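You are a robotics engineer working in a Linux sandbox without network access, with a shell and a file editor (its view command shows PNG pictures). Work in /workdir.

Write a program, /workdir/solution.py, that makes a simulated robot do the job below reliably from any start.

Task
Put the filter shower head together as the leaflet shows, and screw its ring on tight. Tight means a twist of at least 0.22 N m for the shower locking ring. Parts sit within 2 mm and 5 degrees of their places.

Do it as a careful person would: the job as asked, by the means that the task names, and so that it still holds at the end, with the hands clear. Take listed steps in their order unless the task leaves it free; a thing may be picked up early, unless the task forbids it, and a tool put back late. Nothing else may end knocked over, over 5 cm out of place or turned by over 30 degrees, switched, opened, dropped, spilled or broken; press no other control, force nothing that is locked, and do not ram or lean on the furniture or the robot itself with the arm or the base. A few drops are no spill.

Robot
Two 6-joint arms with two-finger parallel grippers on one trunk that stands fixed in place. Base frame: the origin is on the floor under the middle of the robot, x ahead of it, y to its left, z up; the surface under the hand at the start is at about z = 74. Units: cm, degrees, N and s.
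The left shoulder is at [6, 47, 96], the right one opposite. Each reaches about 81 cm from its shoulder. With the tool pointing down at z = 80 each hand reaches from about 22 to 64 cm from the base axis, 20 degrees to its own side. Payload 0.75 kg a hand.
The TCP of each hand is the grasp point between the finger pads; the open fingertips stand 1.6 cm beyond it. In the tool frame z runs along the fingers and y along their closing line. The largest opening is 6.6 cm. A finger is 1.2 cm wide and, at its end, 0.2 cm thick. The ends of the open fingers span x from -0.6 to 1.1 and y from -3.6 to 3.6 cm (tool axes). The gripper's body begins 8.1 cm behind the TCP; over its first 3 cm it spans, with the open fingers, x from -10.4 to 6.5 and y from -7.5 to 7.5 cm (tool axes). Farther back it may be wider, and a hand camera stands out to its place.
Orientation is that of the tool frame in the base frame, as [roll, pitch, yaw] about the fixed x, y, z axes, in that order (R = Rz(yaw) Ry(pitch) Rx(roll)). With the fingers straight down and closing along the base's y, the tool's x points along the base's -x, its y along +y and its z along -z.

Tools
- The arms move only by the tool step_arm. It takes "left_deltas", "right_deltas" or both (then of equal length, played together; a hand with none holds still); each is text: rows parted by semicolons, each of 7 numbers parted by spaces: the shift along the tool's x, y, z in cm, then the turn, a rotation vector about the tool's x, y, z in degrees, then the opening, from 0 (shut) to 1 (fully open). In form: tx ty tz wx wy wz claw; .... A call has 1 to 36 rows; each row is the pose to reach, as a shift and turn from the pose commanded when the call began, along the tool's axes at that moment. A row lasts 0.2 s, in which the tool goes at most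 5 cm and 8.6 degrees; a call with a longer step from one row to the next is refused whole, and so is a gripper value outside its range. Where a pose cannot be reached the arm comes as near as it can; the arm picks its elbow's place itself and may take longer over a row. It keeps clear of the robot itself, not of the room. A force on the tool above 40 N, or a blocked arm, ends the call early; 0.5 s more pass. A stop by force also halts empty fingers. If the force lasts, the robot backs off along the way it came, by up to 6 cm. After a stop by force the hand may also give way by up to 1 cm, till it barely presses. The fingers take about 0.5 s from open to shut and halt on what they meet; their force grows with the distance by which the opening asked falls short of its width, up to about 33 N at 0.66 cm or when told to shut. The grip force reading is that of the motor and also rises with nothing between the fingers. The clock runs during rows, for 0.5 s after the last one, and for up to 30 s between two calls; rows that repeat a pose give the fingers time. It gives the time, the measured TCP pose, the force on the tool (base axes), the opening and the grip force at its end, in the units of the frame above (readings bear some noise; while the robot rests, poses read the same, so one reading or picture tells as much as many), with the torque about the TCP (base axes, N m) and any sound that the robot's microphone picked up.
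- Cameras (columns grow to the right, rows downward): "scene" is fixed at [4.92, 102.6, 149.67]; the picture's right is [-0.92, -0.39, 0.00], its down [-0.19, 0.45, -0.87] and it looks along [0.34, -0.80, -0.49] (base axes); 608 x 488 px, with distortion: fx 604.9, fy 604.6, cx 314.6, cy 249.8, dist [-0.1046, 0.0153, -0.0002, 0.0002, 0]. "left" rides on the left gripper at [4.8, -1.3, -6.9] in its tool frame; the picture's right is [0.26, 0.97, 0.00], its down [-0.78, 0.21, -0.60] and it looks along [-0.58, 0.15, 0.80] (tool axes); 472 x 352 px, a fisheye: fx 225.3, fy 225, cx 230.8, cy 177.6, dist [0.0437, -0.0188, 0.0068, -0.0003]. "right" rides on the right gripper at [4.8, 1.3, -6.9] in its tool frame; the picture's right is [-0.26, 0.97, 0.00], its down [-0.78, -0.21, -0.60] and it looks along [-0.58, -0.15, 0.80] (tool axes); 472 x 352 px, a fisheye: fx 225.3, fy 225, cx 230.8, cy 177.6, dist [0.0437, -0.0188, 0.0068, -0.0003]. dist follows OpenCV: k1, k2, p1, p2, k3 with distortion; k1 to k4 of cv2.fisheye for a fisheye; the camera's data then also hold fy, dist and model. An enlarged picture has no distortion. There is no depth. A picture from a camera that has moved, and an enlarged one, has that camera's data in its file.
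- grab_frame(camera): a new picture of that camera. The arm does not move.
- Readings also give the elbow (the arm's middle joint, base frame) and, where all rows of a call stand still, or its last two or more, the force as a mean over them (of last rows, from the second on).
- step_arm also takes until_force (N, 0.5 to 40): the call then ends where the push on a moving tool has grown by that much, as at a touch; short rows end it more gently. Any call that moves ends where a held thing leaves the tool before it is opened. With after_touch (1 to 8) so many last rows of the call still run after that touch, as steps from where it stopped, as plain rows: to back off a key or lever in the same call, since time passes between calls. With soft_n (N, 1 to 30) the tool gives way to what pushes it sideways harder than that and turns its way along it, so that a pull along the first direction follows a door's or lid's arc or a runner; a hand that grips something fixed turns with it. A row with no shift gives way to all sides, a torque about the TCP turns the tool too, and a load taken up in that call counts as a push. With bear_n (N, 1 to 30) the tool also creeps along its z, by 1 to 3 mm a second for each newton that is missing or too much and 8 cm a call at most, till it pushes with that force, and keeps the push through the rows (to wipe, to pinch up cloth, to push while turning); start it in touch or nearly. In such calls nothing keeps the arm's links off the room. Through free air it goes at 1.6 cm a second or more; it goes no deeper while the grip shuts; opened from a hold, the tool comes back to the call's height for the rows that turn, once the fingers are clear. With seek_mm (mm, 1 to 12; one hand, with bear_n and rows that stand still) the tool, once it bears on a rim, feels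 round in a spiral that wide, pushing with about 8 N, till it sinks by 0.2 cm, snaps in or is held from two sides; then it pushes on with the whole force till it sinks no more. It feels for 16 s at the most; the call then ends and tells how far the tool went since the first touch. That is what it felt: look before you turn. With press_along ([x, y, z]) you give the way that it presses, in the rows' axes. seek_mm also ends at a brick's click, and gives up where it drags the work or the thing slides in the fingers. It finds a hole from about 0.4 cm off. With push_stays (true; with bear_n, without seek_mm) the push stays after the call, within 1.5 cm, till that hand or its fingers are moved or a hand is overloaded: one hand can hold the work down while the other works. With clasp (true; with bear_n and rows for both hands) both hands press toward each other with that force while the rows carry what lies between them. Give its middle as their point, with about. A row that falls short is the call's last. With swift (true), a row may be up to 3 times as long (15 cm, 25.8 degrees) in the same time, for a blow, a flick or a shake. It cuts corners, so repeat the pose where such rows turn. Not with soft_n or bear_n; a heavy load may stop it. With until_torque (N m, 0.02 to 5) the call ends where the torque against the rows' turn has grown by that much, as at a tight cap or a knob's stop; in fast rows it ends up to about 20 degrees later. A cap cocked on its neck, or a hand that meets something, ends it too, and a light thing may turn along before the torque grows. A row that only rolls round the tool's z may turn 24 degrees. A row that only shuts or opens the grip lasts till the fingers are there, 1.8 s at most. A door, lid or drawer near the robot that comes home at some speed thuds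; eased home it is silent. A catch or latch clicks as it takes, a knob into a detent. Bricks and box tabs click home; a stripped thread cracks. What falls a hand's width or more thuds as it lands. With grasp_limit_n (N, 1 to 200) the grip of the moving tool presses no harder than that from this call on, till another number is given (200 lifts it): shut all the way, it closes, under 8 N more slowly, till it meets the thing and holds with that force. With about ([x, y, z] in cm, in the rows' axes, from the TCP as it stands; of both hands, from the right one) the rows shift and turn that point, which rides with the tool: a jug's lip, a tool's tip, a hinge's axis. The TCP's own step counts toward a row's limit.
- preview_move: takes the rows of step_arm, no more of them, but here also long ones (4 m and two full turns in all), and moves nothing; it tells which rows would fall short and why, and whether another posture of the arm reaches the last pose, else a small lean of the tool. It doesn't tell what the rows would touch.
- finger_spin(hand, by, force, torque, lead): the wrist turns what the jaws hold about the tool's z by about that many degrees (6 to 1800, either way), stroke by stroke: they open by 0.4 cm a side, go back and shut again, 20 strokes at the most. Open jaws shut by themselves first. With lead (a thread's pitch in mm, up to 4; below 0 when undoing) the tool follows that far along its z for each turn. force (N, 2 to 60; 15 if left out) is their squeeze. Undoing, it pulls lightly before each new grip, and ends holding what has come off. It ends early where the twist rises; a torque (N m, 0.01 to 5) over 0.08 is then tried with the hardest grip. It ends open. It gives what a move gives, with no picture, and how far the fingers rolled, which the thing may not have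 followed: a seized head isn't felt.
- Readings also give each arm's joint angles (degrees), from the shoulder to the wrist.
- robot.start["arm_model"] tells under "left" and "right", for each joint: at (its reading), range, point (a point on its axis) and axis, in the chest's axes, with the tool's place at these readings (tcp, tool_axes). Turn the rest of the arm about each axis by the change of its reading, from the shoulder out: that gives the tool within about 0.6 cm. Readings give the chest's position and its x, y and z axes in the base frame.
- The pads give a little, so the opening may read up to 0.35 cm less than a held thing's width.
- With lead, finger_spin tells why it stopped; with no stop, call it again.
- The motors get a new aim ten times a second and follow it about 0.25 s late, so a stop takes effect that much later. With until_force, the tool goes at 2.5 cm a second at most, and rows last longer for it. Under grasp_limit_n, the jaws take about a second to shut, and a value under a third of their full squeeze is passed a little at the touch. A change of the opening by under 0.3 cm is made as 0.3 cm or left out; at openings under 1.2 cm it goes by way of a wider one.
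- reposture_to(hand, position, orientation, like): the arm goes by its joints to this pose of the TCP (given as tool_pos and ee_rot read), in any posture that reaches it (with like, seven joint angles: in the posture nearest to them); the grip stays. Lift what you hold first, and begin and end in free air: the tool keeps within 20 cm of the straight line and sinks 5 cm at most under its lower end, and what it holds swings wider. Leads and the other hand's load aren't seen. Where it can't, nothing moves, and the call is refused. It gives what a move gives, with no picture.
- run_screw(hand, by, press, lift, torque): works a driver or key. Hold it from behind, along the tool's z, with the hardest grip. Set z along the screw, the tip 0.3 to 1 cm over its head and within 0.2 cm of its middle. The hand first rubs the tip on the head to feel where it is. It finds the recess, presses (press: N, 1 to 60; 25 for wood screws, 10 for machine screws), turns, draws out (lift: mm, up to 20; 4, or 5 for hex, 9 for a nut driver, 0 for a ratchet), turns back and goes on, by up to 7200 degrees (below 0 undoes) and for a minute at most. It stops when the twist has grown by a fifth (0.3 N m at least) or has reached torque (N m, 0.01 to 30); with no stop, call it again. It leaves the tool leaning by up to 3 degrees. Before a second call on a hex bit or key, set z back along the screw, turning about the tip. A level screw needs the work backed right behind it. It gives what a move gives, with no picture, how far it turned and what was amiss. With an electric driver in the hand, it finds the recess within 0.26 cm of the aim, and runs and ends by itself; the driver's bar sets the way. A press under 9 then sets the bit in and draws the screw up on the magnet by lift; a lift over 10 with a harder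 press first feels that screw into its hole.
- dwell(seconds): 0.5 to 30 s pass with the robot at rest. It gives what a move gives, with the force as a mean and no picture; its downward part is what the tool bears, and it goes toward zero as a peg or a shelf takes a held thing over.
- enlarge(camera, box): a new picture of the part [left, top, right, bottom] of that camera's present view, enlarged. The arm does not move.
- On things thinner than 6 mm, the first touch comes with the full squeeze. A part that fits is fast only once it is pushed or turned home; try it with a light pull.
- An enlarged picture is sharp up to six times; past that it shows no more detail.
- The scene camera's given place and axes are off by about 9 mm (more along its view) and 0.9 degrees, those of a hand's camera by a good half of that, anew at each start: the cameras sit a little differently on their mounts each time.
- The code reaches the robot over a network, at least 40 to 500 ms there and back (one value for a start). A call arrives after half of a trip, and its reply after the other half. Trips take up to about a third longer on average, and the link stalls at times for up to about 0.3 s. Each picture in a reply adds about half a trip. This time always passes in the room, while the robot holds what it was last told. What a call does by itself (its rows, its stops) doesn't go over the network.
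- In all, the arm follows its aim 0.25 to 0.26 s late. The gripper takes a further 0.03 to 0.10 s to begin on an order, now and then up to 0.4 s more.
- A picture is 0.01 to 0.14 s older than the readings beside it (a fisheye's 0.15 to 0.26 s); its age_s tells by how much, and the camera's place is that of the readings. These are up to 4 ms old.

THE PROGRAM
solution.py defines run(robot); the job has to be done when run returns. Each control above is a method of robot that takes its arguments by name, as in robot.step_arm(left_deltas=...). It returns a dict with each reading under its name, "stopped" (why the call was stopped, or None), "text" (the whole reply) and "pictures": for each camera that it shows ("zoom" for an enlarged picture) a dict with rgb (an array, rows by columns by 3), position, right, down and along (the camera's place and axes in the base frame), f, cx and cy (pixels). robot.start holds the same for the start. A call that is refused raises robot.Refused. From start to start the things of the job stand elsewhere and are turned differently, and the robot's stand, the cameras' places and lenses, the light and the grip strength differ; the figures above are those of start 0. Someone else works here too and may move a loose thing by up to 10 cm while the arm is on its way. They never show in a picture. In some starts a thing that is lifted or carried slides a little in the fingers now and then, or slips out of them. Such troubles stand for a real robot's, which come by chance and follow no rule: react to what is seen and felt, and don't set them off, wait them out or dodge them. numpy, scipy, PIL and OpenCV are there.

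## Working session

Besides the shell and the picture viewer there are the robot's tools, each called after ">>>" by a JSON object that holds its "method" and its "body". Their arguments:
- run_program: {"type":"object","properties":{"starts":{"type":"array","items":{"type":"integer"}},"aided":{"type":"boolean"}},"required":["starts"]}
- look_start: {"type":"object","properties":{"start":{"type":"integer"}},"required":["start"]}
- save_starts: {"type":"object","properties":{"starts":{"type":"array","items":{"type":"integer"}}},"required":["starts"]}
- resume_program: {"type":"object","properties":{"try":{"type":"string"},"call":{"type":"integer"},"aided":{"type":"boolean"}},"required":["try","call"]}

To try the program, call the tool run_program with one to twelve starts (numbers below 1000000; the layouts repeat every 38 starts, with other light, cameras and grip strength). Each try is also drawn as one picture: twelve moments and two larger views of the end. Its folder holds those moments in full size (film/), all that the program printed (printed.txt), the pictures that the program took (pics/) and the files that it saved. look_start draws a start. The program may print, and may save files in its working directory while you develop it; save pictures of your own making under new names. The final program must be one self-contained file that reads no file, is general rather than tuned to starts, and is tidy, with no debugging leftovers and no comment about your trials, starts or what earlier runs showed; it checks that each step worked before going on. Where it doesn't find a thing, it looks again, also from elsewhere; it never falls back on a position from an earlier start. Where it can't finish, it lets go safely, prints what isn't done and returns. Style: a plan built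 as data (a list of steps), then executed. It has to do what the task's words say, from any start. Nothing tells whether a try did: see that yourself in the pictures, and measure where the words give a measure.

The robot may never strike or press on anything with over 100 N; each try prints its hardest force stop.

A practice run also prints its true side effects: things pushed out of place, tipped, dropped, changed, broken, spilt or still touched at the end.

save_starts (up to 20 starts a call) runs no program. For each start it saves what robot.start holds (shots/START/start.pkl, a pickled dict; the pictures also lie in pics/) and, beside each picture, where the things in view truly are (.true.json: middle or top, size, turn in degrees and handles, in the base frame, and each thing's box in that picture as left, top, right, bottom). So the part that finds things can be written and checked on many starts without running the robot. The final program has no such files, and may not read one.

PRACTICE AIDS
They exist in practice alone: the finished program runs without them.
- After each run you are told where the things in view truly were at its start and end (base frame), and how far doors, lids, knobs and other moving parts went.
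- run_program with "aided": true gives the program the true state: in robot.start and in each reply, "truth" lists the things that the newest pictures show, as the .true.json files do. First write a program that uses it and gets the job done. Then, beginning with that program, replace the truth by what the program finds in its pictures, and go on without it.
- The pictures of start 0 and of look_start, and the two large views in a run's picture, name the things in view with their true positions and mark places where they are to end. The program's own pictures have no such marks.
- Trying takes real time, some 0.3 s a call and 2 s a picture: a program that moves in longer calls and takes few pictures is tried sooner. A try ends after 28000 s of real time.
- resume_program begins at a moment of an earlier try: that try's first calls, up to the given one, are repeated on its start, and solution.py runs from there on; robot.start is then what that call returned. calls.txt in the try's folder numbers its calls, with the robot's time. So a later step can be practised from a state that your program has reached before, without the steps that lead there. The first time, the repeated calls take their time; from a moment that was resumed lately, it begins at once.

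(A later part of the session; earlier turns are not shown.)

```bash
cd /workdir; cat src/e_job.py
```

```text
# ----------------------------------------------------------------- the job

TRAVEL_HEIGHT, CARRY_CLEARANCE = 87.0, 5.5
STROKE = 285.0
TIGHT_TWIST, TWIST_MARGIN = 0.22, 0.28
THREAD_GAP, HOME_GAP = 1.03, 0.52
PARKING = (28, 36, 98)
FINGER_CHECKS = ((42, 19, 104), (34, 26, 100), (46, 28, 96))
STATIONS = (((30, 16, 110), (46, 0)), ((30, 14, 104), (23, 2)), ((40, 20, 104), (55, 6)),
            ((26, 24, 104), (33, 14)), ((30, 12, 108), (44, -10)))


def own_side(arm, point):
    """A point that is given for the left arm, mirrored for the right one."""
    return np.array(point) * (1, np.sign(SHOULDER[arm.side][1]), 1)


def station(arm, place, target):
    """The hand at a place, turned so that its camera overlooks a target on the table."""
    place, target = own_side(arm, place), own_side(arm, (*target, BOARD_TOP))
    return stood(pose(place) @ turn("z", -15 * np.sign(place[1])) @ FINGERS_DOWN, unit(target - place))


@dataclass
class Load:
    arm: Arm
    name: str
    in_hand: np.ndarray
    troubles: int = 0


class Job:
    def __init__(self, robot):
        self.robot = robot
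        self.arms = [Arm(robot, side) for side in ("left", "right")]
        self.left, self.right = self.arms
        self.world = World(*self.arms)
        self.stations = list(STATIONS)
        self.load = None
        self.holder = None
        self.tight = False

    # -- moving about

    def other(self, arm):
        return self.left if arm is self.right else self.right

    def fly(self, arm, target, **options):
        """Go to the target over the top of everything."""
        here, way = arm.pose, []
        if apart(here, target) > 3 or norm(step_between(here, target)[3:]) > 20:
            way = [raised(T, TRAVEL_HEIGHT - T[2, 3]) for T in (here, target) if T[2, 3] < TRAVEL_HEIGHT - 0.5]
        arm.move(*way, target, **options)

    def park(self, arm):
        parked = pose(own_side(arm, PARKING)) @ FINGERS_DOWN
        if arm is not self.holder and apart(arm.pose, parked) > 5:
            self.fly(arm, parked)

    def travel(self, arm, target, **options):
        """Like fly, with the other hand out of the way."""
        self.park(self.other(arm))
        self.fly(arm, target, **options)

    # -- looking

    def measure(self, view, name, guess, spread, depths=(-1, 0, 1)):
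        """A thing's pose near a guess, and how well it fits; the part due next, if missing, may lie on the body."""
        world = self.world

        def possible(T):
            edge_on = angle(T[:3, 2], view.eye - T[:3, 3]) > 68
            return world.can_lie(name, T) and not (edge_on and angle(T[:3, 2], UP) > world.lean_at(T[:3, 3]))

        if name == "body":
            shapes = [world.body_shape()]
            shapes += [world.body_shape(part) for part in world.unseated()[:1] if part in self.missing()]
            T, score = best(view.locate(shape, stood(guess), spread, depths, (), 30, possible) for shape in shapes)
            return stood(T), score
        if "body" in world.things:
            view.cover = [(world.body_shape(), world.things["body"])]
        T, score = view.locate(SHAPES[name], stood(guess), spread, depths, (15, 30), 0, possible)
        unhidden = min(len(view.outline(SHAPES[name], T)[0]) / 90, 1)
        return T, score * unhidden * view.colours_fit(name, T)

    def lose(self, name, why):
        self.world.things.pop(name, None)
        return Trouble(why)

    def inspect(self, arm, name, spread):
        """Measure a thing anew from close by."""
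        world, guess = self.world, self.world.things[name]
        T, score = self.measure(arm.view(guess[:3, 3], 3.4 + spread), name, guess, spread)
        if score < 0.35:
            raise self.lose(name, f"the {name} is not where it was")
        world.things[name] = T
        return T

    def inspect_body(self, arm):
        """Look the body over from above, cup and handle."""
        world = self.world
        self.travel(arm, world.viewpoint(arm, apply(world.things["body"], (-4, 0, 0)), 14), opening=FULL_OPENING)
        cup = self.inspect(arm, "body", 3)
        world.things["body"], score = find_handle(arm.view(apply(cup, (-6, 0, HANDLE_AXIS)), 14), cup)
        if score < 0.25:
            raise self.lose("body", "the body's handle does not show")

    def missing(self):
        known = [*self.world.things, *self.world.seated] + ([self.load.name] if self.load else [])
        return [name for name in SHAPES if name not in known]

    def identify(self, arm, wide, spot):
        """See whether one of the missing things lies where the wide view shows a spot."""
        world, fits = self.world, []

        def above(height):
            return spot + (wide.eye - spot) * (height - spot[2]) / (wide.eye - spot)[2]

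        if room_between(np.r_[above(BOARD_TOP + 1.5)[:2], 0][None], world.obstacles()) < 1:
            return
        view = arm.view(above(BOARD_TOP + 1.5), 6)
        for name in self.missing():
            guess = world.resting(name, above(world.ground(spot) - SHAPES[name].foot / 2))
            T, score = self.measure(view, name, guess, 2.5)
            if score > 0.4 and name == "body":
                T, handle = find_handle(wide, T)
                score = (score + 0.15) * (handle > 0.3)
            fits.append((name, T, score))
        name, T, score = best(fits)
        if score > 0.4:
            world.things[name] = T

    def look_in_cup(self, arm, name):
        """Look whether a part lies in or on the cup, and note it as seated if it is home."""
        world, cup = self.world, self.world.things["body"]
        for distance in (7, 10):
            self.travel(arm, world.viewpoint(arm, cup[:3, 3], distance), rest=3, opening=FULL_OPENING)
            T, score = self.measure(arm.view(cup[:3, 3], 5), name, raised(cup, HANDLING[name].seat), 2, range(-4, 1))
            if score > 0.42:
                world.things[name] = T
                if world.check_seat(name):
                    return

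    # -- handling

    def choose(self, choice, arms, name):
        cost, arm, spin, tilt = choice(arms)
        if cost >= IMPOSSIBLE:
            raise self.lose(name, f"no hand can get at the {name}")
        return arm, spin, tilt

    def close_on(self, arm, name, tool):
        how = HANDLING[name]
        arm.move(backed(tool, 2.5), opening=how.approach)
        self.world.missed_grips.append((arm.side, tool))
        if norm(arm.settle(tool, 0.12, pace=0.8)) > 0.6:
            raise Trouble(f"the fingers do not get down around the {name}")
        if not -0.45 < arm.grip(0, grasp_limit_n=how.squeeze) - how.width < 0.35:
            raise Trouble(f"the fingers missed the {name}")
        self.world.missed_grips.pop()

    def take_part(self, name):
        """Pick a part up, unless a close look shows that it is seated after all."""
        world = self.world
        arm, spin, tilt = self.choose(lambda arms: world.choose_grip(arms, name), self.arms, name)
        self.travel(arm, backed(grip_pose(name, world.things[name], spin, tilt), 8), opening=FULL_OPENING)
        T = self.inspect(arm, name, 3)
        _, spin, tilt = self.choose(lambda arms: world.choose_grip(arms, name), [arm], name)
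        self.fly(arm, backed(grip_pose(name, T, spin, tilt), 3.5), rest=3)
        T = self.inspect(arm, name, 1)
        if world.check_seat(name):
            return
        if angle(T[:3, 2], UP) < 5.5 and not world.in_cup(T):
            level = BOARD_TOP - SHAPES[name].foot
            T = arm.calibrate(T, level if inside_board(world.board, T[:3, 3]) > 2 else np.nan)
        self.close_on(arm, name, grip_pose(name, T, spin, tilt))
        self.load = Load(arm, name, inv(arm.pose) @ T)
        del world.things[name]
        gripped = arm.pose
        arm.move(raised(gripped, 2.5), pace=0.6, rest=0, free=False)
        if world.in_cup(T) and not self.cup_stays(raised(gripped, 5)):
            arm.move(gripped, pace=0.5, rest=3, free=False)
            world.things[name] = T
            self.let_go(arm)
            raise Trouble(f"the body may be coming up with the {name}")

    def cup_stays(self, tool):
        """Whether the cup shows in its place when the part that was taken from it is lifted clear."""
        cup = self.world.things["body"]
        self.load.arm.move(tool, pace=1, rest=3, free=False)
        with suppress(Trouble):
            seen, score = self.measure(self.see_load(), "body", cup, 1.5)
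            return score > 0.4 and seen[2, 3] < cup[2, 3] + 0.9
        return False

    def centre(self, name):
        """Shut the fingers lightly round the cup's neck, which pushes a cocked part to where it drops in."""
        world = self.world
        arm, spin, tilt = self.choose(lambda arms: world.choose_centring(arms, name), self.arms, name)
        self.travel(arm, backed(grip_pose("neck", world.neck(name), spin, tilt), 5), rest=3, opening=FULL_OPENING)
        self.inspect(arm, name, 2)
        self.close_on(arm, "neck", grip_pose("neck", world.neck(name), spin, tilt))
        self.let_go(arm)
        self.look_in_cup(arm, name)

    def take_handle(self, grip, choice):
        """Grip the body by its handle; gives the arm."""
        world = self.world
        arm, _, _ = self.choose(choice, self.arms, "body")
        self.inspect_body(arm)
        _, spin, tilt = self.choose(choice, [arm], "body")
        self.fly(arm, backed(grip_pose(grip, world.things["body"], spin, tilt), 6), rest=3)
        view = arm.view(apply(world.things["body"], HANDLING[grip].tip), 9)
        body, score = view.snap(lambda T: handle_edges(T, view.eye), world.things["body"], (24, 16, 10, 6, 6),
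                                np.array([5, 5, 1e6, 1e6, 1e6, 1e6]))
        if score < 0.45:
            raise self.lose("body", "the body is not where it was")
        world.things["body"] = body
        self.close_on(arm, grip, grip_pose(grip, body, spin, tilt))
        return arm

    def see_load(self):
        """Measure how the part sits in the hand; gives the view."""
        load = self.load
        arm, shape = load.arm, SHAPES[load.name]
        expected = arm.pose @ load.in_hand

        def between_pads(T):
            return (abs((T[:3, 3] - expected[:3, 3]) @ arm.pose[:3, :3]) < (1.1, 0.6, 1.1)).all()

        view = arm.view(apply(expected, (0, 0, -1)), 5.4)
        T, score = view.locate(shape, expected, 1.0, (-0.5, 0, 0.5), (10, 20), 0, between_pads)
        if score < 0.42:
            raise Trouble(f"the {load.name} does not show in the hand")
        view.cover.append((shape, T))
        load.in_hand = inv(arm.pose) @ T
        return view

    def let_go(self, arm):
        """Open the fingers a little, but not so that they wedge in the cup, and rise."""
        if arm.claw == 0:
            arm.grip(min(arm.opening + 1.1, FULL_OPENING))
        if arm.opening < arm.claw * FULL_OPENING - 0.15:
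            arm.grip(arm.opening - 0.3)
        if self.load and self.load.arm is arm:
            self.load = None
        if self.holder is arm:
            self.holder = None
        if arm.pose[2, 3] < TRAVEL_HEIGHT - 1:
            arm.move(raised(arm.pose, 3), pace=1.2, rest=0, free=False)
        arm.move(raised(arm.pose, max(TRAVEL_HEIGHT - arm.pose[2, 3], 1)), opening=FULL_OPENING)

    def put_down(self):
        """Set the load down on the board."""
        world, load = self.world, self.load
        arm, name = load.arm, load.name
        if name == "body":
            T = world.kept_free
            self.park(self.other(arm))
            lift = T[2, 3] + CARRY_CLEARANCE - (arm.pose @ load.in_hand)[2, 3]
            arm.move(raised(arm.pose, lift), pace=0.6, free=False)
            arm.move(raised(T, CARRY_CLEARANCE) @ inv(load.in_hand), pace=1.5)
        else:
            cost, T = world.put_aside(arm, name, load.in_hand, world.free_places(name))
            if cost >= IMPOSSIBLE:
                raise Trouble(f"there is no place to set the {name} down")
            self.travel(arm, raised(T, 2.5) @ inv(load.in_hand), rest=3)
            with suppress(Trouble):
                self.see_load()
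            T = pose(T[:3, 3], stood(arm.pose @ load.in_hand)[:3, :3])
        arm.move(T @ inv(load.in_hand), pace=0.5, rest=3, free=False)
        world.things[name] = T
        self.let_go(arm)

    def sight_cup(self, spread):
        """Measure the load and the cup in one picture."""
        cup, score = self.measure(self.see_load(), "body", self.world.things["body"], spread)
        if score < 0.25:
            raise self.lose("body", "the body is not where it was")
        self.world.things["body"] = cup

    def insert(self):
        """Bring the held part to where it can be let go; tells whether that can be done as it is held."""
        world, load = self.world, self.load
        arm, name = load.arm, load.name
        entry = max([0, *world.seated.values()]) - SHAPES[name].foot - HANDLING[name].release
        for clearance, spread in ((4.2, 2.5), (2.8, 0.8), (0.3, 0)):
            cost, T = world.put_in(arm, name, load.in_hand, slack=6)
            if cost >= IMPOSSIBLE:
                return False
            tool = T @ inv(load.in_hand)
            if spread:
                self.travel(arm, raised(tool, entry + clearance), rest=3)
                self.sight_cup(spread)
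        arm.settle(raised(tool, entry + clearance), 0.06, pace=0.8)
        for depth, pace in ((0.9, 0.15), (1.5, 0.2), (entry, 0.3)):
            if 0 < depth <= entry:
                target = raised(tool, entry - depth)
                if arm.move(target, pace=pace, free=False)[2] < -0.5:
                    arm.stir()
                if arm.pose[2, 3] > target[2, 3] + 0.65:
                    raise Trouble(f"the {name} does not go in")
        if name == "ring":
            view, ring = self.see_load(), arm.pose @ load.in_hand
            if angle(ring[:3, 2], UP) > 2.5 or ring_gap(view, stood(ring)) > THREAD_GAP:
                raise Trouble("the ring has caught on the way down")
        return True

    def see_ring(self, guess, spread):
        """Measure the ring on the cup with the right camera; gives its pose and its height over the plate."""
        view = self.right.view(guess[:3, 3], 3.4 + spread)
        ring, score = view.locate(SHAPES["ring"], stood(guess), spread, (-1, 0, 1), (), 30)
        if score < 0.42:
            del self.world.seated["ring"]
            raise self.lose("body", "the ring does not show on the body")
        gap = ring_gap(view, stood(ring))
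        self.world.seated["ring"] = HANDLING["plate"].seat + gap
        return stood(ring), gap

    def grip_ring(self, ring):
        """Close the right hand on the ring, with its wrist wound back; gives the ring's pose."""
        arm = self.right
        _, spin = cheapest((abs(arm.solve(grip_pose("ring", ring, spin, 0))[5] + STROKE / 2), spin)
                           for spin in range(0, 360, 5))
        self.fly(arm, backed(grip_pose("ring", ring, spin, 0), 4), rest=3, opening=FULL_OPENING)
        ring = pose(self.see_ring(ring, 2)[0][:3, 3], ring[:3, :3])
        self.close_on(arm, "seated ring", grip_pose("ring", ring, spin, 0))
        return ring

    def tighten(self):
        """Wind the wrist up degree by degree; tells whether the ring comes to bear the twist."""
        arm = self.right
        arm.grip(0, grasp_limit_n=33)
        for _ in range(15):
            arm.roll(1, 2)
            if arm.torque[2] > TIGHT_TWIST + TWIST_MARGIN:
                return True
        return False

    # -- the steps; each does nothing if it is done already

    def calibrate(self):
        """Calibrate both cameras on the fingers, and both arms on the board."""
        if self.world.board is not None:
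            return
        seen = []
        for arm in sorted(self.arms, key=lambda arm: abs(arm.pose[1, 3])):
            for place in FINGER_CHECKS:
                self.fly(arm, pose(own_side(arm, place)) @ FINGERS_DOWN, opening=FULL_OPENING)
                if arm.calibrate_camera():
                    break
            else:
                raise Trouble(f"the {arm.side} camera does not show the fingers clearly")
        for arm in self.arms:
            for place, target in STATIONS:
                self.fly(arm, station(arm, place, target))
                board, score = find_board(arm.wide_view())
                if score > 0.65:
                    break
            else:
                raise Trouble("the work board is not in sight")
            seen.append(arm.calibrate(board, BOARD_TOP))
        middle = np.mean(seen, axis=0)[:2, 3]
        seen = [arm.calibrate(board, BOARD_TOP, middle) for arm, board in zip(self.arms, seen)]
        ahead = np.mean(seen, axis=0)[:2, 0]
        self.world.board = shift(*middle, BOARD_TOP) @ turn("z", np.degrees(np.arctan2(ahead[1], ahead[0])))

    def find_things(self):
        """Look for whatever is missing from one place after another; failing that, all is sought anew."""
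        free = [arm for arm in self.arms[::-1] if not (self.load and self.load.arm is arm)]
        for (place, target), arm in product(self.stations, free):
            if not self.missing():
                return
            if self.load:
                self.park(self.load.arm)
            self.fly(arm, station(arm, place, target))
            wide = arm.wide_view()
            for spot in find_spots(wide, self.world.board):
                if self.missing():
                    self.identify(arm, wide, spot)
        if "body" in self.world.things and len(self.missing()) == 1 and not self.load:
            cup = self.world.things["body"][:3, 3]
            self.look_in_cup(min(self.arms, key=lambda arm: arm.reach(cup)), self.missing()[0])
        missing = self.missing()
        if missing:
            self.stations.append(self.stations.pop(0))
            self.world.things.clear()
            raise Trouble("not found: " + ", ".join(missing))

    def lay_body(self):
        """Lay the body where the right hand can turn the ring while the left one holds the handle."""
        world = self.world
        if self.load and self.load.name == "body":
            self.put_down()
        if self.tight or world.body_lies_well():
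            world.kept_free = None
            return
        if self.load:
            self.put_down()
        cost, target = world.choose_lie()
        if cost >= IMPOSSIBLE:
            raise Trouble("the body cannot be brought within reach of both hands")
        world.kept_free = target
        for name in world.in_the_way(target):
            self.take_part(name)
            if self.load:
                self.put_down()
        arm = self.take_handle("body", lambda arms: world.choose_carry(arms, target))
        self.load = Load(arm, "body", inv(arm.pose) @ world.things["body"])
        self.put_down()
        world.kept_free = None
        self.inspect_body(arm)
        if not world.body_lies_well():
            raise Trouble("the body did not come to lie where it should")

    def fit(self, name):
        """Put a part into the cup, by way of another grip if need be."""
        grips = 0
        while name not in self.world.seated:
            load = self.load
            if not load:
                grips += 1
                if grips > 3:
                    raise Trouble(f"no grip on the {name} lets it be put in")
                self.take_part(name)
            elif load.name == name and load.troubles < 4 and self.insert():
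                self.let_go(load.arm)
                self.look_in_cup(load.arm, name)
                for _ in range(2):
                    if self.world.lies_cocked(name):
                        self.centre(name)
                if name not in self.world.seated:
                    raise Trouble(f"the {name} is not seated")
            else:
                self.put_down()

    def screw_ring(self):
        """Hold the handle with the left hand and turn the ring with the right one till it is tight."""
        world, arm = self.world, self.right
        if self.tight:
            return
        self.holder = self.take_handle("handle", lambda arms: world.choose_hold(world.things["body"]))
        ring = raised(world.things["body"], world.seated["ring"])
        for _ in range(8):
            ring = self.grip_ring(ring)
            arm.move(raised(arm.pose, -0.4), free=False)
            if arm.roll(STROKE, 35, until_torque=0.3) or arm.torque[2] > 0.4:
                if self.see_ring(ring, 1)[1] > HOME_GAP:
                    arm.roll(-60, 8)
                elif self.tighten():
                    self.tight = True
                    return
            self.let_go(arm)
        raise Trouble("the ring does not come tight")

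    def clear_hands(self):
        for arm in self.arms[::-1]:
            if arm.pose[2, 3] < TRAVEL_HEIGHT + 2:
                self.let_go(arm)
        for arm in self.arms[::-1]:
            self.park(arm)

    # -- after trouble

    def recover(self):
        """Bring both hands up, and forget a load that has left the fingers."""
        for arm in self.arms[::-1]:
            if self.load and self.load.arm is arm:
                if abs(arm.grip(0) - HANDLING[self.load.name].width) < 0.5:
                    self.load.troubles += 1
                    arm.move(raised(arm.pose, excess(TRAVEL_HEIGHT + 1 - arm.pose[2, 3])), pace=1.5)
                    continue
                self.world.things.pop(self.load.name, None)
            elif arm.pose[2, 3] > TRAVEL_HEIGHT + 2:
                continue
            self.let_go(arm)

    def give_up(self):
        """Set down what is held and take the hands clear, as far as that can be done."""
        for action in (self.recover, lambda: self.load and self.put_down(), self.clear_hands):
            with suppress(Trouble, self.robot.Refused):
                action()

    def left_undone(self):
        loose = [f"the {name} is not in place" for name in self.world.unseated()]
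        return loose + ["the hands may not be clear" if self.tight else "the ring is not tight"]


# ---------------------------------------------------------------- the plan

PLAN = [
    ("calibrate on the fingers and the work board", Job.calibrate),
    ("find the body and the parts", Job.find_things),
    ("lay the body within reach", Job.lay_body),
    ("put the strainer in", Job.fit, "strainer"),
    ("put the filter in", Job.fit, "filter"),
    ("put the seal in", Job.fit, "seal"),
    ("put the spray plate on", Job.fit, "plate"),
    ("put the locking ring on", Job.fit, "ring"),
    ("screw the ring tight", Job.screw_ring),
    ("take the hands clear", Job.clear_hands),
]
TRIES = 8


def run(robot):
    job = Job(robot)
    failures = [0] * len(PLAN)
    while max(failures) < TRIES:
        index = 0
        try:
            if any(failures):
                job.recover()
            for index, (_, action, *arguments) in enumerate(PLAN):
                action(job, *arguments)
            return
        except (Trouble, robot.Refused) as trouble:
            failures[index] += 1
            print(f"Could not {PLAN[index][0]}: {trouble}")
    job.give_up()
    print("Not done:", "; ".join(job.left_undone()))
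```

```bash
cd /workdir; cat src/d_plan.py
```

```text
# ---------------------------------------------------------------- planning

LEAFLET_LEAN = np.radians(28)
UPRIGHT_REACH = 56.5
IMPOSSIBLE = 100


@dataclass
class Handling:
    """How a thing is gripped and where it goes; heights are those of its main top face over the rim."""
    tip: tuple              # where the fingertips go, in the thing's frame
    width: float
    approach: float         # opening on the way to it
    squeeze: float
    tilt: float = 0         # how far the hand may lean from its axis when it is put in
    release: float = 0      # height at which it is let go
    seat: float = 0         # height at which it ends
    pad: float = 0.3        # where on the pads it lies, along the tool's x
    wall: float = 0         # radius of its wall, if it is pinched by that


HANDLING = {
    "strainer": Handling((0, 0, 0.3), 1.0, 2.6, 20, 12, -1.7, -3.58),
    "filter": Handling((0, 0, 0.2), 1.4, 3.0, 20, 32, -1.1, -1.27),
    "seal": Handling((0, 0, -0.5), 0.75, 2.2, 12, 22, 1.1, 0.3, wall=2.1),
    "plate": Handling((0, 0, 0.25), 1.4, 3.0, 20, 32, 1.3, 0.6),
    "ring": Handling((0, 0, -1.3), 5.9, 6.6, 33, 32, 1.25, 1.5, pad=0.15),
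    "seated ring": Handling((0, 0, -1.3), 5.9, 6.6, 22, pad=0.15),
    "neck": Handling((0, 0, -0.55), 5.1, 6.6, 10),
    "body": Handling((-5.5, 0, HANDLE_AXIS - 1.5), 2.3, 5.2, 33),
    "handle": Handling((-14.0, 0, HANDLE_AXIS - 1.5), 2.6, 5.6, 33),
}


def hand_balls(tool, opening):
    """The hand as balls: middles in the base frame and radii; the first two are the fingertips."""
    fingers = [(x, side * (opening / 2 + out), z, r)
               for x, out, z, r in ((0.35, -0.1, 1.1, 0.5), (0.3, -0.1, 0.2, 0.9), (0.2, 0.1, -1.2, 1.3),
                                    (0.1, 0.4, -3.2, 1.8), (0, 0.3, -5.8, 2.1)) for side in (-1, 1)]
    rail = [(0, y, -10.4, 2.3) for y in (-5.4, -2.7, 0, 2.7, 5.4)]
    rest = [(5, 0, -8.3, 2.4), (-4.5, 0, -11, 2.6), (-8, 0, -10.8, 2.7), (0, 0, -15, 3.6), (0, 0, -20, 3.8)]
    balls = np.array(fingers + rail + rest)
    return apply(tool, balls[:, :3]), balls[:, 3]


def posts(name, T):
    """A thing as upright cylinders: x, y, radius, top."""
    shape = SHAPES[name]
    out = [(*T[:2, 3], shape.radius, T[2, 3] + shape.top + shape.radius * norm(T[:2, 2]) / 2)]
    if name == "body":
        out += [(*(T[:2, 3] - x * T[:2, 0]), 1.4, T[2, 3] + HANDLE_AXIS + 1.3)
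                for x in np.linspace(3.5, HANDLE_END - 1, 10)]
    return np.array(out)


def room_between(ones, others):
    return (norm(ones[:, None, :2] - others[:, :2], axis=2) - ones[:, None, 2] - others[:, 2]).min()


def gap_beyond(sideways, upward):
    """Distance from a solid that ends at a side and at a top."""
    return np.hypot(np.maximum(sideways, 0), np.maximum(upward, 0)) + np.minimum(np.maximum(sideways, upward), 0)


def excess(value):
    return max(value, 0.0)


def grip_pose(name, T, spin, tilt):
    how = HANDLING[name]
    corner = 0.5 * np.sin(np.radians(tilt))
    tip = T @ shift(*how.tip) @ turn("z", spin) @ shift(corner, how.wall, abs(corner))
    return tip @ turn("y", -tilt) @ FINGERS_DOWN @ shift(-how.pad, 0, -1.6)


def lean_needed(arm, points):
    """About how far the hand has to lean outward to reach points on the board."""
    return 2.5 * np.maximum(arm.reach(points) - UPRIGHT_REACH, 0)


class World:
    """Where things are believed to be, and the choice of grips and places."""

    def __init__(self, left, right):
        self.left, self.right = left, right
        self.board = None
        self.things = {}
        self.seated = {}
        self.kept_free = None
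        self.missed_grips = []

    def body_shape(self, *more):
        """The body with the parts that are seated in it, and with some more."""
        heights = {"body": 0, **self.seated, **{name: HANDLING[name].seat for name in more}}
        layers = [(SHAPES[name], up) for name, up in heights.items()]
        return Shape([(radius, z + up) for shape, up in layers for radius, z in shape.circles],
                     [(*solid[:2], solid[2] + up, solid[3] + up) for shape, up in layers for solid in shape.solids])

    def unseated(self):
        return [name for name in SHAPES if name not in ("body", *self.seated)]

    def ground(self, point):
        return np.interp(inside_board(self.board, point), (-2.5, 0.5), (TABLE, BOARD_TOP))

    def lean_at(self, point):
        """How far a thing can lean by itself at a place; on the board's edge it may tip over toward the table."""
        return 42 if -3.5 < inside_board(self.board, point) < 1 else 8

    def resting(self, name, place):
        return shift(*place[:2], self.ground(place) - SHAPES[name].foot)

    def can_lie(self, name, T):
        """Whether a thing can rest at a pose, neither sunk into anything nor in the air."""
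        if name != "body" and self.in_cup(T):
            return HANDLING[name].seat - 0.9 < T[2, 3] - self.things["body"][2, 3] < 4.5
        return -1.2 < T[2, 3] - self.resting(name, T[:3, 3])[2, 3] < 2.2

    def obstacles(self, *but):
        return np.vstack([posts(name, T) for name, T in self.things.items() if name not in but] + [np.zeros(4)])

    def board_grid(self, step, beside=()):
        """Points on the board, and on the table at some distances from its right edge."""
        x, y = (np.arange(3 - half, half - 2.9, step) for half in BOARD_HALF)
        return apply(self.board, [(a, b, 0) for a in x for b in np.r_[y, -BOARD_HALF[1] - np.array(beside)]])

    # -- how good a pose of the hand is

    def crowding(self, tool, opening, obstacles):
        """A penalty for a hand that comes near anything."""
        middle, radius = hand_balls(tool, opening)
        z = middle[:, 2]
        sideways = norm(middle[:, None, :2] - obstacles[:, :2], axis=2) - obstacles[:, 2]
        things = gap_beyond(sideways, z[:, None] - obstacles[:, 3]).min(1) - radius
        ground = z - np.where(inside_board(self.board, middle) > -radius, BOARD_TOP, TABLE) - radius
        ground[:4] += (1.2, 1.2, 0.8, 0.8)
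        beyond = (middle[:, :2] - self.board[:2, 3]) @ self.board[:2, 0] - BOARD_HALF[0]
        leaflet = (z - TABLE) * np.sin(LEAFLET_LEAN) - (beyond - 1.5) * np.cos(LEAFLET_LEAN) - radius
        platform = gap_beyond(middle[:, 0] - PLATFORM_EDGE, z - PLATFORM_TOP) - radius
        gaps = things, ground, leaflet + 0.3 * np.maximum(1 - leaflet, 0), 0.6 * platform
        return 10 * sum(excess(1.2 - gap.min()) ** 2 for gap in gaps)

    def effort(self, arm, tool, opening, obstacles):
        """How awkward it is for the arm to come to this pose along the tool's axis."""
        strain = arm.strain(tool) or arm.strain(backed(tool, 8))
        if strain > 0:
            return IMPOSSIBLE + strain
        spin = arm.solve(tool)[5]
        misses = sum(side == arm.side and norm(step_between(tool, T) / (2, 2, 2, 15, 15, 40)) < 1
                     for side, T in self.missed_grips)
        return 3 * misses + abs(spin) / 80 + abs(spin - arm.joints[5]) / 240 + sum(
            self.crowding(backed(tool, by), width, obstacles) / 2 for by, width in ((0, opening), (3.5, FULL_OPENING)))

    def viewpoint(self, arm, point, distance):
        """A pose near the arm's present one from which its camera looks steeply down on a point."""
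        outward = np.degrees(np.arctan2(*(point - SHOULDER[arm.side])[1::-1]))
        obstacles, options = self.obstacles(), []
        for tilt, spin in product((0, 12, 24, 36), range(0, 360, 15)):
            axes = turn("z", outward) @ turn("y", -tilt) @ turn("z", spin) @ FINGERS_DOWN
            tool = backed(pose(point) @ axes, distance)
            slant = angle((tool @ arm.mount)[:3, 3] - point, UP)
            cost = IMPOSSIBLE * arm.strain(tool) + self.crowding(tool, FULL_OPENING, obstacles)
            options.append((cost + excess(slant - 22) / 5 + tilt / 30 + norm(arm.solve(tool) - arm.joints) / 100, tool))
        return cheapest(options)[1]

    # -- the parts

    def set_down(self, arm, name, in_hand, place, obstacles):
        """The cheapest way to bring a held part to a place: its cost and its pose there."""
        options = [place @ turn("z", spin) for spin in range(0, 360, 15)]
        return cheapest((self.effort(arm, T @ inv(in_hand), HANDLING[name].approach, obstacles), T) for T in options)

    def put_in(self, arm, name, in_hand, slack=0):
        """Like set_down, for the part's place in the body."""
        how = HANDLING[name]
        place = raised(self.things["body"], how.release)
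        cost, T = self.set_down(arm, name, in_hand, place, self.obstacles(name, "body"))
        return cost + IMPOSSIBLE * (angle(in_hand[:3, 2], -UP) > how.tilt + slack), T

    def free_places(self, name):
        """Free places for a part, each with the cost of taking it from there and putting it in."""
        cup = self.things.get("body") if self.kept_free is None else self.kept_free
        obstacles, limit, options = self.obstacles(name), HANDLING[name].tilt - 4, []
        arms = [self.right]
        if cup is not None:
            obstacles = np.vstack([obstacles, posts("body", cup)])
            arms += [self.left] * int(lean_needed(self.left, cup[:3, 3]) < limit)
        for point in self.board_grid(1.5, beside=(5.5, 7)):
            T, inside = self.resting(name, point), inside_board(self.board, point)
            room, lean = room_between(posts(name, T), obstacles), min(lean_needed(arm, point) for arm in arms)
            if room > 1.5:
                footing = excess(5.5 - abs(inside)) + 2 * (inside < 0)
                options.append((excess(3.5 - room) ** 2 + footing + (lean / 8 if lean < limit else 10 + lean / 2), T))
        return sorted(options, key=lambda option: option[0])

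    def put_aside(self, arm, name, in_hand, places):
        """Like set_down, for the best of some places."""
        lean, obstacles = angle(in_hand[:3, 2], -UP), self.obstacles(name)
        choice, tried = (2 * IMPOSSIBLE, None), []
        for onward, place in places:
            if onward > choice[0] - 1 or len(tried) > 30:
                break
            if lean_needed(arm, place[:3, 3]) < lean + 3 and all(apart(place, other) > 3.5 for other in tried):
                tried.append(place)
                cost, T = self.set_down(arm, name, in_hand, place, obstacles)
                choice = cheapest([choice, (cost + onward, T)])
        return choice

    def choose_grip(self, arms, name):
        """The cost, arm, spin and tilt with which to take a part; on the cup, its wall is pinched where it is high."""
        how, T = HANDLING[name], self.things[name]
        obstacles = self.obstacles(name, "body") if self.in_cup(T) else self.obstacles(name)
        places, options = self.free_places(name), []

        def effort(arm, spin, tilt):
            low = how.wall * (norm(T[2, :2]) - (T @ turn("z", spin))[2, 1]) if self.in_cup(T) else 0
            return self.effort(arm, grip_pose(name, T, spin, tilt), how.approach, obstacles) + 30 * low

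        for arm, tilt in product(arms, (0, 10, 20, 30, 37, 44, 50, 56, 62, -10, -20)):
            cost, spin = cheapest((effort(arm, spin, tilt), spin) for spin in range(0, 360, 15))
            if cost < IMPOSSIBLE:
                in_hand = inv(grip_pose(name, np.eye(4), 0, tilt))
                onward = self.put_in(arm, name, in_hand)[0] if self.kept_free is None else IMPOSSIBLE
                cost += onward if onward < 10 else 10 + self.put_aside(arm, name, in_hand, places)[0]
            options.append((cost + abs(tilt) / 8 + excess(tilt - 30) / 2, arm, spin, tilt))
        return cheapest(options)

    def lies_cocked(self, name):
        """Whether a part that is as wide as the cup's neck lies on it a little aslant."""
        T = self.things.get(name)
        return name in ("seal", "plate") and T is not None and self.in_cup(T) and angle(T[:3, 2], UP) < 12

    def neck(self, name):
        """The cup's rim, as judged from a part that lies cocked on it."""
        return pose(self.things[name][:3, 3] - (HANDLING[name].seat + 0.2) * UP)

    def choose_centring(self, arms, name):
        """The grip on the cup's neck that closes along the slope of a cocked part."""
        slope = np.degrees(np.arctan2(*self.things[name][1::-1, 2]))
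        neck, obstacles = self.neck(name), self.obstacles(name, "body")
        return cheapest((self.effort(arm, grip_pose("neck", neck, spin, tilt), FULL_OPENING, obstacles) + abs(tilt) / 8,
                         arm, spin, tilt)
                        for arm, spin, tilt in product(arms, slope + np.array([-90, 90, -70, 70]), range(-20, 21, 10)))

    # -- the body

    def choose_hold(self, body):
        """The left hand's grip on the handle, clear of the right hand as that turns over the cup."""
        ring = raised(body, HANDLING["ring"].seat - 0.8)
        turning = [hand_balls(grip_pose("ring", ring, spin, 0), FULL_OPENING) for spin in range(0, 360, 20)]
        others, sizes = (np.concatenate(column) for column in zip(*turning))
        options = []
        for spin, tilt in product((0, 180), range(-30, 31, 10)):
            tool = grip_pose("handle", body, spin, tilt)
            middle, radius = hand_balls(tool, HANDLING["handle"].width)
            gap = (norm(middle[:, None] - others, axis=2) - sizes - radius[:, None]).min()
            cost = self.effort(self.left, tool, HANDLING["handle"].approach, np.zeros((1, 4)))
            options.append((cost + excess(3.2 - gap) ** 2 + abs(tilt) / 30, self.left, spin, tilt))
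        return cheapest(options)

    def lie(self, body, slack=0):
        """How badly the body would lie at a pose for being filled."""
        cup, grip = body[:3, 3], apply(body, HANDLING["handle"].tip)
        stretch = self.right.reach(cup) - UPRIGHT_REACH
        cup_inside, grip_inside = inside_board(self.board, [cup, grip])
        if max(stretch, 3.6 - cup_inside, -grip_inside) > slack:
            return IMPOSSIBLE
        return (excess(stretch + 2) + excess(self.left.reach(cup) - 57) / 3 + excess(self.left.reach(grip) - 52) / 2
                + excess(5.5 - cup_inside) ** 2 / 2 + excess(2.5 - grip_inside))

    def body_lies_well(self):
        """Whether the body may stay where it is; one that is being filled is judged more mildly."""
        body = self.things["body"]
        slack, cost = (2, 16) if self.seated else (0.8, 8)
        return self.lie(body, slack) < IMPOSSIBLE and self.choose_hold(body)[0] < cost

    def in_cup(self, T):
        return "body" in self.things and apart(T, self.things["body"]) < 2.5

    def check_seat(self, name):
        """Note a part as seated if it has sunk into the bore or lies level on top of it; tells whether it has."""
        how, T, cup = HANDLING[name], self.things[name], self.things["body"]
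        height = T[2, 3] - cup[2, 3]
        if how.seat < 0:
            home = apart(T, cup) < 1.5 and height < how.release + 0.6
        else:
            home = apart(T, cup) < 1.2 and height < how.seat + 0.7 and angle(T[:3, 2], UP) < 3.5
        if home:
            del self.things[name]
            self.seated[name] = how.seat
        return home

    def rooms(self, body):
        """How far each loose part is from the body at a pose."""
        outline = posts("body", body)
        return {name: room_between(outline, posts(name, T)) for name, T in self.things.items() if not self.in_cup(T)}

    def in_the_way(self, body):
        return [name for name, room in self.rooms(body).items() if room < 1.4]

    def choose_carry(self, arms, target):
        """The grip with which to carry the body to a pose."""
        obstacles = self.obstacles("body", *self.in_the_way(target))
        return cheapest((sum(self.effort(arm, grip_pose("body", T, spin, tilt), HANDLING["body"].approach, obstacles)
                             for T in (self.things["body"], target)) + abs(tilt) / 20, arm, spin, tilt)
                        for arm, spin, tilt in product(arms, (0, 180), range(-30, 31, 10)))

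    def choose_lie(self):
        """The cost and pose of the best place for the body."""
        body, options = self.things["body"], []
        points = self.board_grid(1.0)
        for point, yaw in product(points[self.right.reach(points) < UPRIGHT_REACH], range(-180, 1, 10)):
            T = self.resting("body", point) @ turn("z", yaw)
            cost = self.lie(T) + apart(T, body) / 20 + angle(T[:3, 0], body[:3, 0]) / 90
            if cost < IMPOSSIBLE:
                options.append((cost + sum(4 if room < 1.4 else excess(3 - room) ** 2
                                           for room in self.rooms(T).values()), T))
        choice, tried = (IMPOSSIBLE, body), []
        for cost, T in sorted(options, key=lambda option: option[0]):
            if cost > choice[0] - 1 or len(tried) > 60:
                break
            if all(apart(T, other) > 2.5 or angle(T[:3, 0], other[:3, 0]) > 15 for other in tried):
                tried.append(T)
                cost += self.choose_hold(T)[0] + self.choose_carry((self.left, self.right), T)[0]
                choice = cheapest([choice, (cost, T)])
        return choice
```

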